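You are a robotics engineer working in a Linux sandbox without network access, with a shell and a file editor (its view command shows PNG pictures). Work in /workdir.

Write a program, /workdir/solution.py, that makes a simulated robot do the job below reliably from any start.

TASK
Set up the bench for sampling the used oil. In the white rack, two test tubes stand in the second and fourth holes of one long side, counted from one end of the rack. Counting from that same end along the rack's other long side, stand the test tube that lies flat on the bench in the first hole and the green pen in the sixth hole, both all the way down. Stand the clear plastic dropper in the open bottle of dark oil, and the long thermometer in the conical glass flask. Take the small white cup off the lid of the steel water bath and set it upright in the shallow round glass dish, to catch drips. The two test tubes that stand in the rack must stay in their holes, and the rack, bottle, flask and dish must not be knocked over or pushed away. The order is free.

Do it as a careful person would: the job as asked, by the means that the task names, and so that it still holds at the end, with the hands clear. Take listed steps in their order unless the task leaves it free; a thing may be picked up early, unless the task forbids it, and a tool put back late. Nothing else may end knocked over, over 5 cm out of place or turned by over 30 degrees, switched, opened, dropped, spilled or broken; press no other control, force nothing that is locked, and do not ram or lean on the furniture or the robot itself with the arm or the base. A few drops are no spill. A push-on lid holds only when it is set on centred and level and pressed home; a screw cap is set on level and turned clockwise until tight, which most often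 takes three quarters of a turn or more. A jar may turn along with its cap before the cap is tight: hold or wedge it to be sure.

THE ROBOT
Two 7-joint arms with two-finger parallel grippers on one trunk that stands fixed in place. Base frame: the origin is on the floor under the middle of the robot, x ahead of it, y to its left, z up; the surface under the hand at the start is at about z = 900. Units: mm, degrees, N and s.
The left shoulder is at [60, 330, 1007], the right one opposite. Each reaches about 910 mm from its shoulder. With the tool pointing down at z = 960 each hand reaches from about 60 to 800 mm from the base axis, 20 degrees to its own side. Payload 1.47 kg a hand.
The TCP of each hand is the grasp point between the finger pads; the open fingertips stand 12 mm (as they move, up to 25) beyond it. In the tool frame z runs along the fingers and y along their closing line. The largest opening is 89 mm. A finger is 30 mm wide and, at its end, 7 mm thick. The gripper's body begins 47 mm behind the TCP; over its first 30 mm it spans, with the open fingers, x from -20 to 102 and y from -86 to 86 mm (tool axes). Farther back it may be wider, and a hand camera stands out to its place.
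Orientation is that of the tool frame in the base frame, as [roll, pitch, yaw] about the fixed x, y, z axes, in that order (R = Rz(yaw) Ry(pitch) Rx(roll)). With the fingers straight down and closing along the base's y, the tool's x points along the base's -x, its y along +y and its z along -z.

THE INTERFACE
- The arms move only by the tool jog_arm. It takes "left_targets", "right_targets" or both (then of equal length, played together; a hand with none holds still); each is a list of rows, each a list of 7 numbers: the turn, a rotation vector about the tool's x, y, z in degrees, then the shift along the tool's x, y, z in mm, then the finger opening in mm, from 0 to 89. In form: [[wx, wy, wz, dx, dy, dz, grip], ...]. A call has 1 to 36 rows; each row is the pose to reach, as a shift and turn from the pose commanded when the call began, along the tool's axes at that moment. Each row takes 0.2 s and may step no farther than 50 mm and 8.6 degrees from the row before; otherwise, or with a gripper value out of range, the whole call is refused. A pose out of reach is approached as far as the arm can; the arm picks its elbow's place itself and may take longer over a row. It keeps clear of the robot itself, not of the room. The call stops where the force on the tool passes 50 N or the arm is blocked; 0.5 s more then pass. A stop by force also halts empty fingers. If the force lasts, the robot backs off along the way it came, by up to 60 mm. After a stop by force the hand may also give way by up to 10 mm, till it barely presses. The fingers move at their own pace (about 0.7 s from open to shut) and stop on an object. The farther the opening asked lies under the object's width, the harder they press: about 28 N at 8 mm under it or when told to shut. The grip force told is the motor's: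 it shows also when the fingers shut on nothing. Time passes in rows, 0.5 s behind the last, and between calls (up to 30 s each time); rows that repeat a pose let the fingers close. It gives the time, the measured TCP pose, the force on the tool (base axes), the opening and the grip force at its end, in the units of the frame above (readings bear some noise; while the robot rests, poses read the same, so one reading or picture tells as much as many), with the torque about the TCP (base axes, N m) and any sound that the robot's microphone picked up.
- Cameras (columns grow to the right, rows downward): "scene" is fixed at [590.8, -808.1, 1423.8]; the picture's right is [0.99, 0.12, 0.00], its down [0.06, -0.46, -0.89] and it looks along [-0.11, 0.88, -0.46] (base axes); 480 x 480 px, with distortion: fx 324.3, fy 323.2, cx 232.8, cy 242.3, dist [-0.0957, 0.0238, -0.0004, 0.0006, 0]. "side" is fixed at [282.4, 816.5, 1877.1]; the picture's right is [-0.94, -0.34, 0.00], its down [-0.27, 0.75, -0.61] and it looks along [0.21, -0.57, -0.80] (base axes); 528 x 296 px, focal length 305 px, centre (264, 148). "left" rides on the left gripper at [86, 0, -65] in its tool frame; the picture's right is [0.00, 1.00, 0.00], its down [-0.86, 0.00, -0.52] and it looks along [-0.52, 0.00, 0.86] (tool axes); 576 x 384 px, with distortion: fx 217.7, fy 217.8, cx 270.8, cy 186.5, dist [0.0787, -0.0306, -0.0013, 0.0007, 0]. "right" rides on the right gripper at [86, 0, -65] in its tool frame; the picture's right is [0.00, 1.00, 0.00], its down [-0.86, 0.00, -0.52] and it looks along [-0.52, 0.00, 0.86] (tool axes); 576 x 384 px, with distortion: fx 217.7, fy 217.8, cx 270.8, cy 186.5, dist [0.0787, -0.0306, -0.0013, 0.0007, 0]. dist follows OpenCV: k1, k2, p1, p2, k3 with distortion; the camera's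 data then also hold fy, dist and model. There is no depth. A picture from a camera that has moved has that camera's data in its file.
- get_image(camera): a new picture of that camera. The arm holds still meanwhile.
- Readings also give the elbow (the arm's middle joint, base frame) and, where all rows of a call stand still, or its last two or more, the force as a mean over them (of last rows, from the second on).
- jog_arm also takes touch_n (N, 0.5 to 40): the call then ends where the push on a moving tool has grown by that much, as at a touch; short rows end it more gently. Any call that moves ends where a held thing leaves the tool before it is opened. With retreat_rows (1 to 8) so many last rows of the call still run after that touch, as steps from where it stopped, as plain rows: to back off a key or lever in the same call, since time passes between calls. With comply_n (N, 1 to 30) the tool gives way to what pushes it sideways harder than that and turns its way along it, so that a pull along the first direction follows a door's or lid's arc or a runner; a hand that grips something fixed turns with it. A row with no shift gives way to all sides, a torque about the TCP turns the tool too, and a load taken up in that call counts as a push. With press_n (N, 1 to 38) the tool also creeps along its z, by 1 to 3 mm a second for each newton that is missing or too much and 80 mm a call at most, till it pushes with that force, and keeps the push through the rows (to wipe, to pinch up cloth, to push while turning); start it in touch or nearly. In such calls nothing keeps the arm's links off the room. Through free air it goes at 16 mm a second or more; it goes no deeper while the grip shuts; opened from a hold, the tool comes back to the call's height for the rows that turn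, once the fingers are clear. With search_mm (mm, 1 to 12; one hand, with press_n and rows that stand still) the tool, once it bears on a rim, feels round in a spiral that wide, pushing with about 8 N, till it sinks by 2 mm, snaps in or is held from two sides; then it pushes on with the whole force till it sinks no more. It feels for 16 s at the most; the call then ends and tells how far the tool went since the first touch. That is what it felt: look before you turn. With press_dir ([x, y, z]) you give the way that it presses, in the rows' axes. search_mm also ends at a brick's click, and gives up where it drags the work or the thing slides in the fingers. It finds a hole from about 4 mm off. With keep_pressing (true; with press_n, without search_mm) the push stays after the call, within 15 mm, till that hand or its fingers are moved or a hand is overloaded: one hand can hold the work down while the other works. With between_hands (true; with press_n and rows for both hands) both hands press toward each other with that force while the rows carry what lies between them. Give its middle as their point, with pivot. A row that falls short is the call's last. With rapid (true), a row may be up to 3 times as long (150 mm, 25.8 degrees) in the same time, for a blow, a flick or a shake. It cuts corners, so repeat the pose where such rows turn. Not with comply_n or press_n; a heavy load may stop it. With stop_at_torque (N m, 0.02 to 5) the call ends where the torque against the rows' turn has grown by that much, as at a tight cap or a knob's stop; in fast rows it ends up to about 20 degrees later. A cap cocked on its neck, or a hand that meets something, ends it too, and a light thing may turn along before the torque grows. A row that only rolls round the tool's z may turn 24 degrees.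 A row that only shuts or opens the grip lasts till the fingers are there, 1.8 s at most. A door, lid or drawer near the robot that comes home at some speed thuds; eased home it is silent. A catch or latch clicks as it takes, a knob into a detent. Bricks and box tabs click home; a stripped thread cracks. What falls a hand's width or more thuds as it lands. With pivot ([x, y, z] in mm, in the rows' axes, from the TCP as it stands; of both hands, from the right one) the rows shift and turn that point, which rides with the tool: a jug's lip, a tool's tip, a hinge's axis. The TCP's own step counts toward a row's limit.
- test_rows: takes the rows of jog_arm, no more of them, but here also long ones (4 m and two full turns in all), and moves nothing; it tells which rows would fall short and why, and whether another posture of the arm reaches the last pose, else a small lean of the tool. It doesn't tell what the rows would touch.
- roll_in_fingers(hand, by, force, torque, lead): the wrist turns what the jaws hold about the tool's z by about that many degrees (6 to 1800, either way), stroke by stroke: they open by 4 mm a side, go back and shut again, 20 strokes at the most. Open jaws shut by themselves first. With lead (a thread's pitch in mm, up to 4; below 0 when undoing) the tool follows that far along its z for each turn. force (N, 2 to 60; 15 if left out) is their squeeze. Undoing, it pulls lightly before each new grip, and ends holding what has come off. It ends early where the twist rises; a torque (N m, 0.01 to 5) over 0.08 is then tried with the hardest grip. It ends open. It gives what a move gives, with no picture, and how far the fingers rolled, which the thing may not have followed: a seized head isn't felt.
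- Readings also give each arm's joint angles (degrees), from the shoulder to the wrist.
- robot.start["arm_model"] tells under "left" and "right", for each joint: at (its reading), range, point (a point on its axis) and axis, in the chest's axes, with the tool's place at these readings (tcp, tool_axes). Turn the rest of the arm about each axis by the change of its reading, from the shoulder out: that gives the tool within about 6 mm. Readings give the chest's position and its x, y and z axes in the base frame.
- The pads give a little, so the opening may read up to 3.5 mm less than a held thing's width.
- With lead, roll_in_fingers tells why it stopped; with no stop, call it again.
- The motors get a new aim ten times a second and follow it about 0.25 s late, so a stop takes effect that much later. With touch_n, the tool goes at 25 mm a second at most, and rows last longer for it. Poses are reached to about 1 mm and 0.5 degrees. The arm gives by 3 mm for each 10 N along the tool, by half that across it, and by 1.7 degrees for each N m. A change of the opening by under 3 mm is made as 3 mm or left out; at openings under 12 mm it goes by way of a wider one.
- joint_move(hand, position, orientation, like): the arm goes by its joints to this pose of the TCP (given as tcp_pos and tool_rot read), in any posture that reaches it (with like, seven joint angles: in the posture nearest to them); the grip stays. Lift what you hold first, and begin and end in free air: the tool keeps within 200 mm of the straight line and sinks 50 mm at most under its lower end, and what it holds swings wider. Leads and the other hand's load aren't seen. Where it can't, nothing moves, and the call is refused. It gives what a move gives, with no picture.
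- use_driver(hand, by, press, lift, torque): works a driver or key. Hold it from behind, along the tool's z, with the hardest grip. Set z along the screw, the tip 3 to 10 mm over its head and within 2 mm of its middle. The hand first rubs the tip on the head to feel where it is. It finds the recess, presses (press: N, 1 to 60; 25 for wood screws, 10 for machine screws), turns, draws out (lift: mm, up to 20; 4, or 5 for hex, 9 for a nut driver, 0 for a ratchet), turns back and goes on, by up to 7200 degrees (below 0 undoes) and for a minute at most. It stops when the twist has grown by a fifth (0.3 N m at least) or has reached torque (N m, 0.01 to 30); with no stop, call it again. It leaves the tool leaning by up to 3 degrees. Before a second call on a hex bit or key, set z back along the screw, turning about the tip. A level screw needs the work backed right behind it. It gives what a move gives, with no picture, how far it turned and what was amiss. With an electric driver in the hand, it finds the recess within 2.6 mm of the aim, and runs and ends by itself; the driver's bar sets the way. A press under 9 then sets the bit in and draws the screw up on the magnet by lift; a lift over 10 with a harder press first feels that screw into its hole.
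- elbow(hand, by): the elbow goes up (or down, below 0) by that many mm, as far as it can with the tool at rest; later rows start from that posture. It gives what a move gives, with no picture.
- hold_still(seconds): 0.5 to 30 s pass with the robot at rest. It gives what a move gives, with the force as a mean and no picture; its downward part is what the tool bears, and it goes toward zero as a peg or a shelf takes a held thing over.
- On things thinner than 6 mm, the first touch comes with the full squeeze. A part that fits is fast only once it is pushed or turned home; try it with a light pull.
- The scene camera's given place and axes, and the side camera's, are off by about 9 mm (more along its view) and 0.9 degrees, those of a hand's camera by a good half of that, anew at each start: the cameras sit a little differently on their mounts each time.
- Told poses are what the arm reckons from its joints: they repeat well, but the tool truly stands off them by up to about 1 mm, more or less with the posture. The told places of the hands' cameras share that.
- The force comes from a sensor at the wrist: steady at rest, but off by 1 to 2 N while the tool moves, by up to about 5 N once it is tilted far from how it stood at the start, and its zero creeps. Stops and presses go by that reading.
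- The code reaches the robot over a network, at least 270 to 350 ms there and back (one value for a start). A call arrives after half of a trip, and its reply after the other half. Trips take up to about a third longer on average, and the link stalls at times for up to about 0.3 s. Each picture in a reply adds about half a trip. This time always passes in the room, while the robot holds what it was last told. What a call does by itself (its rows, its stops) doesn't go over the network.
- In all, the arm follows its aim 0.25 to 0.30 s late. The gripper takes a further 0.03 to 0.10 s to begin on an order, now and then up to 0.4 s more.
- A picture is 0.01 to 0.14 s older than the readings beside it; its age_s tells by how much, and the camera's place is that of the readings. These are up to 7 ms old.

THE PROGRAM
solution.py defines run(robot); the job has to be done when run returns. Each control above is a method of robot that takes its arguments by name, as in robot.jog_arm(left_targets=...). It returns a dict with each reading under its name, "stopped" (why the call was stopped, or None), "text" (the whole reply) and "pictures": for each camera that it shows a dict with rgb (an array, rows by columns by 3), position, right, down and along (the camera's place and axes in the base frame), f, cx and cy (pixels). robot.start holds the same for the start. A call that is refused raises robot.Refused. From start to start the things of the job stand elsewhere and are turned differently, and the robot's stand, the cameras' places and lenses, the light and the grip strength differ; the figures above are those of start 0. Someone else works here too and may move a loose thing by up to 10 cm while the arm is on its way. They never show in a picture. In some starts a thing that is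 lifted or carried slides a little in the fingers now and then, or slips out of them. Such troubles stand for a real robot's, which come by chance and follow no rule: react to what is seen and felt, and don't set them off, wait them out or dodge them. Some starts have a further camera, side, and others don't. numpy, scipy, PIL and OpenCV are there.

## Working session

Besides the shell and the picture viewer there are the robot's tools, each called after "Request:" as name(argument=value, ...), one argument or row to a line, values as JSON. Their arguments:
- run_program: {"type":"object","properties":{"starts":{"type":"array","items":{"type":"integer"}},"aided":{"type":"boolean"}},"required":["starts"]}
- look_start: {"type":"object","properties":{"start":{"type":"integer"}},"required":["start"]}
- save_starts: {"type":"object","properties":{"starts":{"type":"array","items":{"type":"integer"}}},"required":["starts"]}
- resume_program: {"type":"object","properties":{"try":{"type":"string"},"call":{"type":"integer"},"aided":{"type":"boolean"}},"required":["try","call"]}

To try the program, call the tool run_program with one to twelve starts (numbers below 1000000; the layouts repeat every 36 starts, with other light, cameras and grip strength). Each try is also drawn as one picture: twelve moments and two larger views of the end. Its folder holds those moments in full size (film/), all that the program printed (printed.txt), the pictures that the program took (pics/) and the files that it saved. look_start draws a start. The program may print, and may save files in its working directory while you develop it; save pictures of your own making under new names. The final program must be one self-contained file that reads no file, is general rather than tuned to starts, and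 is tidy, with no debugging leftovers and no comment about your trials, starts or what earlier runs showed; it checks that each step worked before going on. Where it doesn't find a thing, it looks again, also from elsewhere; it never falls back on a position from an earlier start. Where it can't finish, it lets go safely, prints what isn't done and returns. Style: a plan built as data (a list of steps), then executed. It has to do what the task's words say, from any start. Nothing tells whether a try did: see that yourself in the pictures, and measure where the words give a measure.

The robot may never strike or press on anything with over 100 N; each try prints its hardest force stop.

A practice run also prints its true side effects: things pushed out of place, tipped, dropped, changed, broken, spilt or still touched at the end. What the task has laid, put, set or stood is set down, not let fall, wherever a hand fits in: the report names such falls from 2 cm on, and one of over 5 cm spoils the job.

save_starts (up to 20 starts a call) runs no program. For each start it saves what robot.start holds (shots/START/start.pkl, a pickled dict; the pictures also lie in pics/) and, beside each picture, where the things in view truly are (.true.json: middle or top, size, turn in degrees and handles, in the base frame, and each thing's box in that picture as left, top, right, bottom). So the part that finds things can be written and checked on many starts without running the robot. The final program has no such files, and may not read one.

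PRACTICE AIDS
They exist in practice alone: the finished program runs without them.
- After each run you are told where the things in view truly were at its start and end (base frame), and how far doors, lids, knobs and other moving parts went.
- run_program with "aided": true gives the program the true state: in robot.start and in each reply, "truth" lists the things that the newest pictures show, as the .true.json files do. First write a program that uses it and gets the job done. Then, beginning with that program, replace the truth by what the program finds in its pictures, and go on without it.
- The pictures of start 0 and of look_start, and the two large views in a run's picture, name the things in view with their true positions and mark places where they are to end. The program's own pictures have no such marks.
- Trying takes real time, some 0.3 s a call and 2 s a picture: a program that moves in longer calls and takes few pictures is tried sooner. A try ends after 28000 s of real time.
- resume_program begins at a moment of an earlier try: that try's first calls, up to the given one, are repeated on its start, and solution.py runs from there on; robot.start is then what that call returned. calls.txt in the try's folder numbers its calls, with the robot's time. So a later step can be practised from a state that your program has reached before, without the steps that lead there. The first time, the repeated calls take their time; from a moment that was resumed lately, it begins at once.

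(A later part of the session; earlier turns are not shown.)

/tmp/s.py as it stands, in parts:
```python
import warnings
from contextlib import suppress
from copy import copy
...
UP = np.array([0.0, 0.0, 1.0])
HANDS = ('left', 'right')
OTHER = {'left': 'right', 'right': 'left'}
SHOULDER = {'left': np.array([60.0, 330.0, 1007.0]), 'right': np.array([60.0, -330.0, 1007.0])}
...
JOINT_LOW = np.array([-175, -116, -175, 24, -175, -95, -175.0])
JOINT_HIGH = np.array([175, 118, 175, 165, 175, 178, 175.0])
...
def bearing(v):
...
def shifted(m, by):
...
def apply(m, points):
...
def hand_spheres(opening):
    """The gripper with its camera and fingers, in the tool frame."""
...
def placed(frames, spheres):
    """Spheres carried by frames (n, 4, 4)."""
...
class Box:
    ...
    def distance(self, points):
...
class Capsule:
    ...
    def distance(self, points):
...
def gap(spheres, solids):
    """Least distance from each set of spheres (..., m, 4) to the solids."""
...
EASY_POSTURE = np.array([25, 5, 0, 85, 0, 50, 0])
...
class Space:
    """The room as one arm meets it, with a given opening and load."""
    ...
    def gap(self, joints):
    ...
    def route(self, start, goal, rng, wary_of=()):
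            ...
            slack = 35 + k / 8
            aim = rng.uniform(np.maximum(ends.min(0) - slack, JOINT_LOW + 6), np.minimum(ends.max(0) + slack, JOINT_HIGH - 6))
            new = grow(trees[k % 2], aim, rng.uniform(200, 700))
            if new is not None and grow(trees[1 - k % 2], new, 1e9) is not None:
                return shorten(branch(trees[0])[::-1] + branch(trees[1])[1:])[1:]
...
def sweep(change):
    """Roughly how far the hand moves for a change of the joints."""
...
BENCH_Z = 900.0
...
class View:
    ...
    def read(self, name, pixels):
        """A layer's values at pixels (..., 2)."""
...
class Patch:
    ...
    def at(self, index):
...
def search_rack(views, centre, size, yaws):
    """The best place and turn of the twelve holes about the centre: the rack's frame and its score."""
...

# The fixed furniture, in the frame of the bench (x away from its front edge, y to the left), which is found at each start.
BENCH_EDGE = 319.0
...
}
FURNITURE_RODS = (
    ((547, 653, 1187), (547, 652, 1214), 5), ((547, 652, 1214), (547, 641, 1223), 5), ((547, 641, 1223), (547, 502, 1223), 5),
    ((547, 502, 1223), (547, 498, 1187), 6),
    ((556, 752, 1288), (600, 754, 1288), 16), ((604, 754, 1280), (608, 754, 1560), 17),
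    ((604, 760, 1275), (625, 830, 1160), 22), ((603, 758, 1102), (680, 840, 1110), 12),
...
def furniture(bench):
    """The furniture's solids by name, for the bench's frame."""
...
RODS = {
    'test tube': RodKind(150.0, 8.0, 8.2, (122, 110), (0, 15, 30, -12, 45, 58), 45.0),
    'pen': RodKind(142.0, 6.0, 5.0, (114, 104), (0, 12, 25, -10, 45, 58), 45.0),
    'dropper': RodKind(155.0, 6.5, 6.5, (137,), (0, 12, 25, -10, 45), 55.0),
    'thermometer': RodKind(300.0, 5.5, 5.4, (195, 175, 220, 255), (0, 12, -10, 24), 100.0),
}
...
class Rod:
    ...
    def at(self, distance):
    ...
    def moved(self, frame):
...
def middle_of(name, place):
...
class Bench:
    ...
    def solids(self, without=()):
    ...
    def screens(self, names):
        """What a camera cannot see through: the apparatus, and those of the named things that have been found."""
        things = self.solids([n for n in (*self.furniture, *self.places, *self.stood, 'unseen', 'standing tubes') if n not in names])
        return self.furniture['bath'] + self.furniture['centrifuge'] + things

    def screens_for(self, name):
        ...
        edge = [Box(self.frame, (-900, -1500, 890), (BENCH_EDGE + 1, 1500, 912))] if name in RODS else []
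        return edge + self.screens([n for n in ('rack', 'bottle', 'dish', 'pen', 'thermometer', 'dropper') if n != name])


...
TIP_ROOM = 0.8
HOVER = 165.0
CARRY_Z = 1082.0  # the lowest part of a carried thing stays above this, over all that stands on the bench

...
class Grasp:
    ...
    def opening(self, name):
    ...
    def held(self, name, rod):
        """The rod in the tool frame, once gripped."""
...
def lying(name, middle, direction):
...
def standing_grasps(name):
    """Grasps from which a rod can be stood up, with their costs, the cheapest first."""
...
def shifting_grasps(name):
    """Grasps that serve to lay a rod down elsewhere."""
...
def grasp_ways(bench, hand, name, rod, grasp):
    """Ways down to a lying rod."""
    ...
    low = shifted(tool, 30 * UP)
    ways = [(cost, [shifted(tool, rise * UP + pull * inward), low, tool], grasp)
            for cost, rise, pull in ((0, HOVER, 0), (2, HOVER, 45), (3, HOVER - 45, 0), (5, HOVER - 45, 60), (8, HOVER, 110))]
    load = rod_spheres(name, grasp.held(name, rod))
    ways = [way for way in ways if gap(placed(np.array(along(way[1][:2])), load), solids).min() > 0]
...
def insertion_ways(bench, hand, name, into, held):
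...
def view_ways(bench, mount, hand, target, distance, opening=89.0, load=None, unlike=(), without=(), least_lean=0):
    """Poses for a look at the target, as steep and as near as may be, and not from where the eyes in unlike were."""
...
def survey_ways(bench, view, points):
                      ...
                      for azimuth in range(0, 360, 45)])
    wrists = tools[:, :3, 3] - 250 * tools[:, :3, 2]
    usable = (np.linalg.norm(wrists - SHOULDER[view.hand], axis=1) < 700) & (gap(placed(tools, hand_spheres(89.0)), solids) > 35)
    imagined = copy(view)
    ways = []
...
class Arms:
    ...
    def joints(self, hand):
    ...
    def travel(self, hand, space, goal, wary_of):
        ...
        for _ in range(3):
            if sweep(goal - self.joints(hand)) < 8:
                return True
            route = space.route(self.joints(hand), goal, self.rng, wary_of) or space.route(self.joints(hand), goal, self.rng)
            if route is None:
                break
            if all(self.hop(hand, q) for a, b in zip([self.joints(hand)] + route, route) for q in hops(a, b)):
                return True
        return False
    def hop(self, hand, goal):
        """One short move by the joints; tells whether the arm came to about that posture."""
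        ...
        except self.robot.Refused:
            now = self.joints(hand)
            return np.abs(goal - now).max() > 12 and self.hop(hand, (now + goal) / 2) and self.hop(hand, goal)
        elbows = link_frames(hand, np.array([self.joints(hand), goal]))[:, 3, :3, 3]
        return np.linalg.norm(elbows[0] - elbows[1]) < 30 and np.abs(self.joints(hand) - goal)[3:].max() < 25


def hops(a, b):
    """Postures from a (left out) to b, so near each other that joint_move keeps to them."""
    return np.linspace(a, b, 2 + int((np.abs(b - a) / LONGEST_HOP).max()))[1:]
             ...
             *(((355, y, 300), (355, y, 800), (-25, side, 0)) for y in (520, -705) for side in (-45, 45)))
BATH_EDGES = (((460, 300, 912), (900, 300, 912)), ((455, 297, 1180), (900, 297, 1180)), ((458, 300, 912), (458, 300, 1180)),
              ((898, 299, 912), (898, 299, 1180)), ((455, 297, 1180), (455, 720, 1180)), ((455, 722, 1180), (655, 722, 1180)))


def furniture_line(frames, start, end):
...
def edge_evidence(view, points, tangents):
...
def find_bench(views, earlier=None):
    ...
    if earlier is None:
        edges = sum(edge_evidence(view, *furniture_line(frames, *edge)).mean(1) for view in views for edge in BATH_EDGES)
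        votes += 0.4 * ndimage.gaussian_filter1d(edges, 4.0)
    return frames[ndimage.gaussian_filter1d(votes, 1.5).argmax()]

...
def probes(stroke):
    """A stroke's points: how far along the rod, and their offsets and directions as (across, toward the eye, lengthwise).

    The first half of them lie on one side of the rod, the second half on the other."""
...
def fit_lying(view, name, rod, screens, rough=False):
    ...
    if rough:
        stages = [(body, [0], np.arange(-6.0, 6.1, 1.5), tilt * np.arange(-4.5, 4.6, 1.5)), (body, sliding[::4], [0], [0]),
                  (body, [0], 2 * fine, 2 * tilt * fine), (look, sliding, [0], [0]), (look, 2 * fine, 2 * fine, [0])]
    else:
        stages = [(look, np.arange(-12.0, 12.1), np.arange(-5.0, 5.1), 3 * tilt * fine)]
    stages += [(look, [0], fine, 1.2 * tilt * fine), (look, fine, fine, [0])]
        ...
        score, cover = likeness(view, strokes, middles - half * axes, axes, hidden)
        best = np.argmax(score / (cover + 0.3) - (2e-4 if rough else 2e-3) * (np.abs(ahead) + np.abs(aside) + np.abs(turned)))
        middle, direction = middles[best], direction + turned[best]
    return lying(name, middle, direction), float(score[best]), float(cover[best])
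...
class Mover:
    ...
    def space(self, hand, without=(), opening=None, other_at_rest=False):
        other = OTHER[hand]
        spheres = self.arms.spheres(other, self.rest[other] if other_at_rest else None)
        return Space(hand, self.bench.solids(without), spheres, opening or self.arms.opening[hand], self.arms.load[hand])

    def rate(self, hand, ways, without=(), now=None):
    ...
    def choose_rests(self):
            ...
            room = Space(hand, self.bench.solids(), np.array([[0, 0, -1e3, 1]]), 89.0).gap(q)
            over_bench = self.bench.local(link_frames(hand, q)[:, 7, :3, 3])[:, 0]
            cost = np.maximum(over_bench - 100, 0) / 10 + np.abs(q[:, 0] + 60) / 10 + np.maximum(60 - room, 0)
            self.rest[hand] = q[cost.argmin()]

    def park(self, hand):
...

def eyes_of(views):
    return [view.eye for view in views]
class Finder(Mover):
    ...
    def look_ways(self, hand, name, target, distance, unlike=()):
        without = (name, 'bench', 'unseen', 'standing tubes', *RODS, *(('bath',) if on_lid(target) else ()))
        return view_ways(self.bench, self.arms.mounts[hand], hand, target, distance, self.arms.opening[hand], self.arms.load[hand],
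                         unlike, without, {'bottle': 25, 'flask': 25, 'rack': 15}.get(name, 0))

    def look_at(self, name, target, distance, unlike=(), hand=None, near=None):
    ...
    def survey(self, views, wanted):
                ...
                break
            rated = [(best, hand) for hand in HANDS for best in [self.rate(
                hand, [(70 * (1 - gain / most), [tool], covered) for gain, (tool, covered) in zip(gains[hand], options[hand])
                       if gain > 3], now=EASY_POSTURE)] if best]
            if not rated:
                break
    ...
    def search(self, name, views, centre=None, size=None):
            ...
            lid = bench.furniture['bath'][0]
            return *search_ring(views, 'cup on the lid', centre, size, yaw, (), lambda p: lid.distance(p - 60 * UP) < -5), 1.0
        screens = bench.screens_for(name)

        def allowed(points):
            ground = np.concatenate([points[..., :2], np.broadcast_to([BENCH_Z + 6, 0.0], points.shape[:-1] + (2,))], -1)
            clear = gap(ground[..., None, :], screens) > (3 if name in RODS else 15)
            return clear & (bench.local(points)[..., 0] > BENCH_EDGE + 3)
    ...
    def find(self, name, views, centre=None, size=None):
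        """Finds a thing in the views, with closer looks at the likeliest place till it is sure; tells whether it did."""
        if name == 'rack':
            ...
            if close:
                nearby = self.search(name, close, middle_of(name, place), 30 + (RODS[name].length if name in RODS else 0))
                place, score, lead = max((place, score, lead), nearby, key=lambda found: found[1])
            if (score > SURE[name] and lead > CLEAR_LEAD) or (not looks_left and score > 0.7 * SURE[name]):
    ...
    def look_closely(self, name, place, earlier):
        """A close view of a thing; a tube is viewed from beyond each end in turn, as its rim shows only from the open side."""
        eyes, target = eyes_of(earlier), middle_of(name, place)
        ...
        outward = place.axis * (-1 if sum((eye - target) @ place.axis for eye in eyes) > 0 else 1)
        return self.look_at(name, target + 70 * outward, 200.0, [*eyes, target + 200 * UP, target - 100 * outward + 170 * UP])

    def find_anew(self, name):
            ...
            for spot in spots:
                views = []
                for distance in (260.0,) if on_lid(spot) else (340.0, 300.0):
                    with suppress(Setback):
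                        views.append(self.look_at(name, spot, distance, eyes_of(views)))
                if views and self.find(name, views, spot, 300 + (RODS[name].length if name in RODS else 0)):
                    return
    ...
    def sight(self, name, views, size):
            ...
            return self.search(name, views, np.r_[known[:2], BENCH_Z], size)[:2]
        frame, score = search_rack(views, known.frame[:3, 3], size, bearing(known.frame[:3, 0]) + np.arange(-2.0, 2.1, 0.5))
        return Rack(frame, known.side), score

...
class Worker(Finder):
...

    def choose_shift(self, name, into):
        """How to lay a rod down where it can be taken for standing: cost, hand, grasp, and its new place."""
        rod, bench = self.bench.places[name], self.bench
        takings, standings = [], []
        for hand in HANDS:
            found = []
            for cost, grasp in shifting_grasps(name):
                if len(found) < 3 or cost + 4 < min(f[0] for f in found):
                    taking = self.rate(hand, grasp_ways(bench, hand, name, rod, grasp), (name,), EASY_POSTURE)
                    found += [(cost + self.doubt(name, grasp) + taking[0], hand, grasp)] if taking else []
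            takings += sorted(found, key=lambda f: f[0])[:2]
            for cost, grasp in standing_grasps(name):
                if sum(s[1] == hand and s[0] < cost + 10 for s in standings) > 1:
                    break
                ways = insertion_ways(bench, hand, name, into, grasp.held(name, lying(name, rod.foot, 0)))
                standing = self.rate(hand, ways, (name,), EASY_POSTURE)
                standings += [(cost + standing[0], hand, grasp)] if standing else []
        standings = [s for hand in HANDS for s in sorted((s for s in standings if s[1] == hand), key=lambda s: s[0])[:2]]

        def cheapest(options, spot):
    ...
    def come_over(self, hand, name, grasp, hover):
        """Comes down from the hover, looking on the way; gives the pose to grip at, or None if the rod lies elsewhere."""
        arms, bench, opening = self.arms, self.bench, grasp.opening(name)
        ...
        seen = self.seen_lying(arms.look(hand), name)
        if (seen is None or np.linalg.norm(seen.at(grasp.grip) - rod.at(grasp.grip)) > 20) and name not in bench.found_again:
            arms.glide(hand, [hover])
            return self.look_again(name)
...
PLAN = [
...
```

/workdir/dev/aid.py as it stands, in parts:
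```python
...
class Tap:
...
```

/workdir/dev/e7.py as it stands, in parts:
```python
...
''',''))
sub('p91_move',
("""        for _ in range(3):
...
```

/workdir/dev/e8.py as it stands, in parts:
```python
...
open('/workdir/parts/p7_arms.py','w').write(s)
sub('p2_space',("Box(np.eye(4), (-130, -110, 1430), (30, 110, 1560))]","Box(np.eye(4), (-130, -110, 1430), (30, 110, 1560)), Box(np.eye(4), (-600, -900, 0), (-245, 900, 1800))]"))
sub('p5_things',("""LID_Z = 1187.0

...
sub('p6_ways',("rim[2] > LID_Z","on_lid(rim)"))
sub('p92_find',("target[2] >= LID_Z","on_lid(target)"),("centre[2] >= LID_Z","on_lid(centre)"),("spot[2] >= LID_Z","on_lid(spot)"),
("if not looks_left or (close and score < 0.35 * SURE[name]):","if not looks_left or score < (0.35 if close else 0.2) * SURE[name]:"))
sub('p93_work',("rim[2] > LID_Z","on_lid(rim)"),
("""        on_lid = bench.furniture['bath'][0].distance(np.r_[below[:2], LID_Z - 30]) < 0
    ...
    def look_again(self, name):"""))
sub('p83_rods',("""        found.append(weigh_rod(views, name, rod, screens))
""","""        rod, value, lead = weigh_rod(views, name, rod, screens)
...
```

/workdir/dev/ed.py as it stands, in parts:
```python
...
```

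```bash
cd /workdir/dev; cat lg.py | head -30; cat > y2.py <<'E'
from lg import *
import glob,re
for d in sorted(glob.glob('/workdir/runs/0*_start*')):
    m=re.search(r'(\d+)_start(\d+)',d)
    if not os.path.exists(d+'/calls.pkl') or not os.path.exists(d+'/notes.txt'): continue
    notes=open(d+'/notes.txt').read()
    if 'LETFALL' in notes: continue
    try: C=pickle.load(open(d+'/calls.pkl','rb'))
    except Exception as e: continue
    lastgrip=None
    for i,(n,k,rd,T,dt) in enumerate(C):
        if 'left the tool' in (rd.get('stopped') or ''):
            h=k.get('hand') or ('left' if 'left_targets' in k else 'right')
            g=[l for l in notes.split('\n') if ' grip ' in l and int(l.split()[0])<=i+1]
            if not g: continue
            g=g[-1].split();name=g[4] if g[4]!='test' else 'test tube';gi=int(g[0])
            Ts=[c[3] for c in C[i:i+25] if c[3]]
            land=[(np.round(t['centre']).astype(int).tolist(),t.get('tilt')) for T in Ts for t in T if NAMES.get(t['name'],t['name'])==name and (name!='test tube' or abs(t['centre'][2]-979)>1)]
            room=room_of(int(m[2])%36);inv=np.linalg.inv(room)
            print(m[1],m[2],name[:4],n[:5],'dt%.1f'%(rd['time']-C[gi-1][2]['time']),'tcp',apply(inv,rd[h+'_tcp_pos']).round().astype(int),'land',(apply(inv,land[-1][0]).round().astype(int),land[-1][1]) if land else None)
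E
python y2.py
```

```text
from truthy import *
def rundir(r):
    a,_,b=str(r).partition('.');return sorted(glob.glob(f'/workdir/runs/{int(a):03d}_start{b or "*"}'))[0]
def calls(r): return pickle.load(open(rundir(r)+'/calls.pkl','rb'))
def logs(r): return pickle.load(open(rundir(r)+'/views.pkl','rb'))
def mkviews(r,M=None):
    M=M or {h:Mount(MOUNT) for h in HANDS};out=[]
    for l in logs(r):
        v=View(l['picture'],l['hand'],l['tool'],M.get(l['hand']),l['opening'],l['load']);v.tag=l['tag'];v.truth=l['truth'];v.call=l['call'];out.append(v)
    return out,M
def sheet(vs,idx,cols=3,k=1,out='a.png'):
    ims=[]
    for i in idx:
        im=big(vs[i],k);cv2.putText(im,f"{i} {vs[i].hand} {vs[i].tag[-30:]}",(3,14),0,.45,(0,0,255));ims.append(im)
    cv2.imwrite(out,grid(ims,cols))
def inhand(r):
    """pose of the things near a hand, in its tool frame, call by call"""
    for i,(n,k,rd,T,dt) in enumerate(calls(r)):
        if 'time' not in rd or not T or n=='get_image': continue
        for h in HANDS:
            if rd[h+'_finger_force']<5: continue
            I=np.linalg.inv(tool_of(rd,h))
            for t in T:
                nm=NAMES.get(t['name'],t['name'])
                if nm in RODS:
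                    rod=true_rod(nm,t).moved(I);s=-(rod.foot-[0,0,20])@rod.axis
                    if np.linalg.norm(rod.at(np.clip(s,0,RODS[nm].length))-[0,0,20])<25: yield i+1,n,h,nm,rod,rd
                elif nm=='cup' and np.linalg.norm(apply(I,t['centre']))<50: yield i+1,n,h,nm,Rod(apply(I,t['centre']),np.array([0,0,t['tilt']])),rd
if __name__=='__main__':
    if sys.argv[1]=='hand':
013 411 pen jog_a dt2.3 tcp [ 418 -146 1033] land (array([ 744,   95, 1015]), 111)
016 432 ther jog_a dt1.8 tcp [ 467 -108 1016] land (array([ 465,  -61, 1071]), 0)
016 450 ther joint dt10.5 tcp [ 616 -154 1289] land (array([ 713, -264,  906]), 90)
018 450 ther joint dt17.0 tcp [ 762 -175 1347] land (array([1013, -126,  906]), 0)
018 463 drop joint dt9.9 tcp [ 445  -81 1175] land (array([  66, -278,    4]), 108)
018 463 ther jog_a dt2.3 tcp [ 372 -135 1088] land (array([ 385, -100,  906]), 90)
018 464 cup joint dt15.0 tcp [ 387  460 1094] land (array([ 269, -144,   11]), 0)
018 467 ther jog_a dt1.8 tcp [ 327 -362  999] land (array([ 351, -290,  905]), 9)
019 450 pen jog_a dt2.3 tcp [ 451 -276 1058] land (array([ 459, -265,  905]), 108)
019 463 pen jog_a dt2.4 tcp [ 491 -183 1085] land (array([ 498, -141,  905]), 18)
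019 467 ther jog_a dt2.2 tcp [ 316 -389 1064] land (array([ 346, -300,  905]), 9)
021 472 pen joint dt6.5 tcp [ 608 -142 1156] land (array([ 637, -230,  906]), 54)
021 472 ther joint dt12.5 tcp [ 671 -148 1144] land (array([ 746, -103,  906]), 0)
021 474 pen jog_a dt2.0 tcp [ 370 -274 1047] land (array([ 353, -314,  906]), 54)
021 478 drop joint dt5.8 tcp [ 433 -152 1094] land (array([425, -66, 903]), 162)
```

```bash
cd /workdir/dev; python - <<'E'
from ed import sub
sub('p0_head',("import warnings\n",'''"""Sets up the bench for sampling the used oil.

The job is PLAN, at the end of this file. The hands' cameras find the bench and the things on it; each step then
takes its thing, carries it round all that is known to be in the way, feels it down into its place, and looks
whether it stands there. After a setback the thing is looked for again and the step is tried anew.
"""
import warnings
'''))
sub('p2_space',("""            aim = rng.uniform(np.maximum(ends.min(0) - slack, JOINT_LOW + 6), np.minimum(ends.max(0) + slack, JOINT_HIGH - 6))
""","""            aim = rng.uniform(np.maximum(ends.min(0) - slack, JOINT_LOW + 6),
                              np.minimum(ends.max(0) + slack, JOINT_HIGH - 6))
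"""))
sub('p5_things',("# The fixed furniture, in the frame of the bench (x away from its front edge, y to the left), which is found at each start.",
"# The fixed furniture, in the bench's frame (x away from its front edge, y to the left), which find_bench gives."),
("""    ((547, 653, 1187), (547, 652, 1214), 5), ((547, 652, 1214), (547, 641, 1223), 5), ((547, 641, 1223), (547, 502, 1223), 5),
    ((547, 502, 1223), (547, 498, 1187), 6),
""","""    ((547, 653, 1187), (547, 652, 1214), 5), ((547, 652, 1214), (547, 641, 1223), 5),
    ((547, 641, 1223), (547, 502, 1223), 5), ((547, 502, 1223), (547, 498, 1187), 6),
"""),
("FURNITURE_RODS = (\n","FURNITURE_RODS = (  # the lid's handle, then the stand and the leads beside and behind the bath\n"),
("""        things = self.solids([n for n in (*self.furniture, *self.places, *self.stood, 'unseen', 'standing tubes') if n not in names])
        return self.furniture['bath'] + self.furniture['centrifuge'] + things
""","""        known = (*self.furniture, *self.places, *self.stood, 'unseen', 'standing tubes')
        return self.furniture['bath'] + self.furniture['centrifuge'] + self.solids([n for n in known if n not in names])
"""),
("""        return edge + self.screens([n for n in ('rack', 'bottle', 'dish', 'pen', 'thermometer', 'dropper') if n != name])
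""","""        return edge + self.screens({'rack', 'bottle', 'dish', 'pen', 'thermometer', 'dropper'} - {name})
"""))
sub('p6_ways',("""    ways = [(cost, [shifted(tool, rise * UP + pull * inward), low, tool], grasp)
            for cost, rise, pull in ((0, HOVER, 0), (2, HOVER, 45), (3, HOVER - 45, 0), (5, HOVER - 45, 60), (8, HOVER, 110))]
""","""    ways = [(cost, [shifted(tool, rise * UP + pull * inward), low, tool], grasp) for cost, rise, pull in HOVERS]
"""),
("HOVER = 165.0\n","HOVERS = ((0, 165, 0), (2, 165, 45), (3, 120, 0), (5, 120, 60), (8, 165, 110))  # cost, height, way toward the shoulder\n"),
("""    wrists = tools[:, :3, 3] - 250 * tools[:, :3, 2]
    usable = (np.linalg.norm(wrists - SHOULDER[view.hand], axis=1) < 700) & (gap(placed(tools, hand_spheres(89.0)), solids) > 35)
""","""    reach = np.linalg.norm(tools[:, :3, 3] - 250 * tools[:, :3, 2] - SHOULDER[view.hand], axis=1)
    usable = (reach < 700) & (gap(placed(tools, hand_spheres(89.0)), solids) > 35)
"""))
sub('p7_arms',("""            if sweep(goal - self.joints(hand)) < 8:
                return True
            route = space.route(self.joints(hand), goal, self.rng, wary_of) or space.route(self.joints(hand), goal, self.rng)
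            if route is None:
                break
            if all(self.hop(hand, q) for a, b in zip([self.joints(hand)] + route, route) for q in hops(a, b)):
""","""            now = self.joints(hand)
            if sweep(goal - now) < 8:
                return True
            route = space.route(now, goal, self.rng, wary_of) or space.route(now, goal, self.rng)
            if route is None:
                break
            if all(self.hop(hand, q) for a, b in zip([now] + route, route) for q in hops(a, b)):
"""))
sub('p81_bench',("""BATH_EDGES = (((460, 300, 912), (900, 300, 912)), ((455, 297, 1180), (900, 297, 1180)), ((458, 300, 912), (458, 300, 1180)),
              ((898, 299, 912), (898, 299, 1180)), ((455, 297, 1180), (455, 720, 1180)), ((455, 722, 1180), (655, 722, 1180)))
""","""BATH_EDGES = (((460, 300, 912), (900, 300, 912)), ((455, 297, 1180), (900, 297, 1180)),
              ((458, 300, 912), (458, 300, 1180)), ((898, 299, 912), (898, 299, 1180)),
              ((455, 297, 1180), (455, 720, 1180)), ((455, 722, 1180), (655, 722, 1180)))
"""),
("""        edges = sum(edge_evidence(view, *furniture_line(frames, *edge)).mean(1) for view in views for edge in BATH_EDGES)
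""","""        edges = sum(edge_evidence(view, *furniture_line(frames, *edge)).mean(1)
                    for view in views for edge in BATH_EDGES)
"""))
sub('p83_rods',('''    """A stroke's points: how far along the rod, and their offsets and directions as (across, toward the eye, lengthwise).
''','''    """A stroke's points: how far along the rod, and offsets and directions as (across, toward the eye, lengthwise).
'''),
("""        stages = [(body, [0], np.arange(-6.0, 6.1, 1.5), tilt * np.arange(-4.5, 4.6, 1.5)), (body, sliding[::4], [0], [0]),
                  (body, [0], 2 * fine, 2 * tilt * fine), (look, sliding, [0], [0]), (look, 2 * fine, 2 * fine, [0])]
""","""        stages = [(body, [0], np.arange(-6.0, 6.1, 1.5), tilt * np.arange(-4.5, 4.6, 1.5)),
                  (body, sliding[::4], [0], [0]), (body, [0], 2 * fine, 2 * tilt * fine),
                  (look, sliding, [0], [0]), (look, 2 * fine, 2 * fine, [0])]
"""),
("""        best = np.argmax(score / (cover + 0.3) - (2e-4 if rough else 2e-3) * (np.abs(ahead) + np.abs(aside) + np.abs(turned)))
""","""        change = np.abs(ahead) + np.abs(aside) + np.abs(turned)
        best = np.argmax(score / (cover + 0.3) - (2e-4 if rough else 2e-3) * change)
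"""))
sub('p91_move',("""        other = OTHER[hand]
        spheres = self.arms.spheres(other, self.rest[other] if other_at_rest else None)
        return Space(hand, self.bench.solids(without), spheres, opening or self.arms.opening[hand], self.arms.load[hand])
""","""        arms, other = self.arms, OTHER[hand]
        spheres = arms.spheres(other, self.rest[other] if other_at_rest else None)
        return Space(hand, self.bench.solids(without), spheres, opening or arms.opening[hand], arms.load[hand])
"""))
sub('p92_find',("""        return view_ways(self.bench, self.arms.mounts[hand], hand, target, distance, self.arms.opening[hand], self.arms.load[hand],
                         unlike, without, {'bottle': 25, 'flask': 25, 'rack': 15}.get(name, 0))
""","""        arms, least_lean = self.arms, {'bottle': 25, 'flask': 25, 'rack': 15}.get(name, 0)
        return view_ways(self.bench, arms.mounts[hand], hand, target, distance, arms.opening[hand], arms.load[hand],
                         unlike, without, least_lean)
"""),
("""            rated = [(best, hand) for hand in HANDS for best in [self.rate(
                hand, [(70 * (1 - gain / most), [tool], covered) for gain, (tool, covered) in zip(gains[hand], options[hand])
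                       if gain > 3], now=EASY_POSTURE)] if best]
""","""            ways = {hand: [(70 * (1 - gain / most), [tool], covered)
                           for gain, (tool, covered) in zip(gains[hand], options[hand]) if gain > 3] for hand in HANDS}
            rated = [(best, hand) for hand in HANDS if (best := self.rate(hand, ways[hand], now=EASY_POSTURE))]
"""),
("""            return *search_ring(views, 'cup on the lid', centre, size, yaw, (), lambda p: lid.distance(p - 60 * UP) < -5), 1.0
""","""            return *search_ring(views, 'cup on the lid', centre, size, yaw,
                                allowed=lambda points: lid.distance(points - 60 * UP) < -5), 1.0
"""),
("""            ground = np.concatenate([points[..., :2], np.broadcast_to([BENCH_Z + 6, 0.0], points.shape[:-1] + (2,))], -1)
""","""            ground = np.zeros(points.shape[:-1] + (4,))
            ground[..., :2], ground[..., 2] = points[..., :2], BENCH_Z + 6
"""),
('''"""Finds a thing in the views, with closer looks at the likeliest place till it is sure; tells whether it did."""''',
 '''"""Finds a thing in the views, looking closer at the likeliest place till it is sure; tells whether it did."""'''),
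("""                nearby = self.search(name, close, middle_of(name, place), 30 + (RODS[name].length if name in RODS else 0))
""","""                nearby = self.search(name, close, middle_of(name, place), 30 + length_of(name))
"""),
("300 + (RODS[name].length if name in RODS else 0)","300 + length_of(name)"),
("def eyes_of(views):","""def length_of(name):
    return RODS[name].length if name in RODS else 0.0


def eyes_of(views):"""),
('''"""A close view of a thing; a tube is viewed from beyond each end in turn, as its rim shows only from the open side."""''',
 '''"""A close view of a thing; of a tube from beyond each end in turn, as its rim shows from the open side only."""'''),
("""        return self.look_at(name, target + 70 * outward, 200.0, [*eyes, target + 200 * UP, target - 100 * outward + 170 * UP])
""","""        unlike = [*eyes, target + 200 * UP, target - 100 * outward + 170 * UP]
        return self.look_at(name, target + 70 * outward, 200.0, unlike)
"""),
("""        frame, score = search_rack(views, known.frame[:3, 3], size, bearing(known.frame[:3, 0]) + np.arange(-2.0, 2.1, 0.5))
""","""        yaws = bearing(known.frame[:3, 0]) + np.arange(-2.0, 2.1, 0.5)
        frame, score = search_rack(views, known.frame[:3, 3], size, yaws)
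"""),
("""        views = []
        for _ in range(3):
            with suppress(Setback):
                views.append(self.look_at(into, mouth + 25 * UP, 330.0 if name == 'thermometer' else 230.0, eyes_of(views)))
""","""        views, distance = [], 330.0 if name == 'thermometer' else 230.0
        for _ in range(3):
            with suppress(Setback):
                views.append(self.look_at(into, mouth + 25 * UP, distance, eyes_of(views)))
"""))
sub('p93_work',("""        rod, bench = self.bench.places[name], self.bench
        takings, standings = [], []
        for hand in HANDS:
            found = []
            for cost, grasp in shifting_grasps(name):
                if len(found) < 3 or cost + 4 < min(f[0] for f in found):
                    taking = self.rate(hand, grasp_ways(bench, hand, name, rod, grasp), (name,), EASY_POSTURE)
                    found += [(cost + self.doubt(name, grasp) + taking[0], hand, grasp)] if taking else []
            takings += sorted(found, key=lambda f: f[0])[:2]
            for cost, grasp in standing_grasps(name):
                if sum(s[1] == hand and s[0] < cost + 10 for s in standings) > 1:
                    break
                ways = insertion_ways(bench, hand, name, into, grasp.held(name, lying(name, rod.foot, 0)))
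                standing = self.rate(hand, ways, (name,), EASY_POSTURE)
                standings += [(cost + standing[0], hand, grasp)] if standing else []
        standings = [s for hand in HANDS for s in sorted((s for s in standings if s[1] == hand), key=lambda s: s[0])[:2]]
""","""        bench = self.bench
        takings = [option for hand in HANDS for option in self.best_takings(hand, name)]
        standings = [option for hand in HANDS for option in self.best_standings(hand, name, into)]
"""),
("    def choose_shift(self, name, into):",'''    def best_takings(self, hand, name):
        """The two cheapest grasps by which this hand can take the rod up as it lies: (cost, hand, grasp)."""
        rod, found = self.bench.places[name], []
        for cost, grasp in shifting_grasps(name):
            if len(found) < 3 or cost + 4 < min(f[0] for f in found):
                taking = self.rate(hand, grasp_ways(self.bench, hand, name, rod, grasp), (name,), EASY_POSTURE)
                found += [(cost + self.doubt(name, grasp) + taking[0], hand, grasp)] if taking else []
        return sorted(found, key=lambda f: f[0])[:2]

    def best_standings(self, hand, name, into):
        """The two cheapest grasps by which this hand can stand the rod in its place: (cost, hand, grasp)."""
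        rod, found = self.bench.places[name], []
        for cost, grasp in standing_grasps(name):
            if sum(f[0] < cost + 10 for f in found) > 1:
                break
            ways = insertion_ways(self.bench, hand, name, into, grasp.held(name, rod))
            standing = self.rate(hand, ways, (name,), EASY_POSTURE)
            found += [(cost + standing[0], hand, grasp)] if standing else []
        return sorted(found, key=lambda f: f[0])[:2]

    def choose_shift(self, name, into):'''),
('''"""Comes down from the hover, looking on the way; gives the pose to grip at, or None if the rod lies elsewhere."""''',
 '''"""Comes down from the hover, looking on the way; gives the pose to grip at, or None if the rod has moved."""'''),
("""        if (seen is None or np.linalg.norm(seen.at(grasp.grip) - rod.at(grasp.grip)) > 20) and name not in bench.found_again:
""","""        moved = seen is None or np.linalg.norm(seen.at(grasp.grip) - rod.at(grasp.grip)) > 20
        if moved and name not in bench.found_again:
"""))
E
grep -n "HOVER\b" ../parts/*.py; python build.py /tmp/s.py; awk 'length>120' /tmp/s.py; python y1.py; M=q python dry.py "[4]"
```

```text
2409 lines; long: 0 max 120
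0.1808427035850393 (np.float64(38.233377218391595), 'right', Grasp(grip=48.0, pitch=-18, camera_at_foot=False, roll=0)) 21.806050777435303
-2.020401637550001 (np.float64(36.37234477568974), 'right', Grasp(grip=21.000000000000004, pitch=0, camera_at_foot=True, roll=0)) 22.064254999160767
-4.185679678912827 (np.float64(35.8110278386809), 'right', Grasp(grip=21.000000000000004, pitch=0, camera_at_foot=True, roll=0)) 16.882214069366455
== 4
real 50 in calls 1
[grasp test tube 20.9 right g122 p0] [grasp pen 16.8 right g114 p0] [grasp dropper 26.2 right g137 p0] [cup left 45] [grasp thermometer 18.7 right g195 p12] ['v38', 't331']
```

```bash
cd /workdir/dev; python - <<'E'
from ed import sub
sub('p5_things',("# the lid's handle, then the stand and the leads beside and behind the bath","# the lid's handle, the apparatus beside the bath, and the bath's leads"))
E
python build.py; cat > unused.py <<'E'
import ast,sys
src=open('/workdir/solution.py').read();tree=ast.parse(src)
for f in ast.walk(tree):
    if isinstance(f,(ast.FunctionDef,ast.Lambda)):
        st={n.id for n in ast.walk(f) if isinstance(n,ast.Name) and isinstance(n.ctx,ast.Store)}|{a.arg for a in f.args.args}
        ld={n.id for n in ast.walk(f) if isinstance(n,ast.Name) and isinstance(n.ctx,ast.Load)}
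        u=st-ld-{'_','self'}
        if u: print(getattr(f,'name','lambda'),u)
import builtins
top={n.name for n in tree.body if isinstance(n,(ast.FunctionDef,ast.ClassDef))}|{n.id for n in ast.walk(tree) if isinstance(n,ast.Name) and isinstance(n.ctx,ast.Store)}|{a.arg for n in ast.walk(tree) if isinstance(n,ast.arguments) for a in n.args+n.kwonlyargs+[x for x in (n.vararg,n.kwarg) if x]}|{n.name for n in ast.walk(tree) if isinstance(n,(ast.FunctionDef,ast.ExceptHandler))}|{(a.asname or a.name) for n in ast.walk(tree) if isinstance(n,(ast.Import,ast.ImportFrom)) for a in n.names}
print('undefined',{n.id for n in ast.walk(tree) if isinstance(n,ast.Name)}-top-set(dir(builtins)))
attrs={n.attr for n in ast.walk(tree) if isinstance(n,ast.Attribute) and isinstance(n.ctx,ast.Store)}-{n.attr for n in ast.walk(tree) if isinstance(n,ast.Attribute) and isinstance(n.ctx,ast.Load)}
print('attrs never read',attrs)
E
python unused.py; grep -n -i -E "open\(|pickle|truth|print\(|DEV|start [0-9]" ../solution.py
```

```text
2409 lines; long: 0 max 120
undefined set()
attrs never read {'yaw'}
2408:        print(f'Not done: the {step.thing} in the {step.into} ({trouble}).')
```

```bash
cd /workdir/dev; python - <<'E'
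from ed import sub
sub('p3_view',("        self.step, self.yaw = step, yaw\n","        self.step = step\n"))
E
python build.py; python unused.py; cp ../solution.py bak/solution_v2.py
```

```text
2409 lines; long: 0 max 120
undefined set()
attrs never read set()
```

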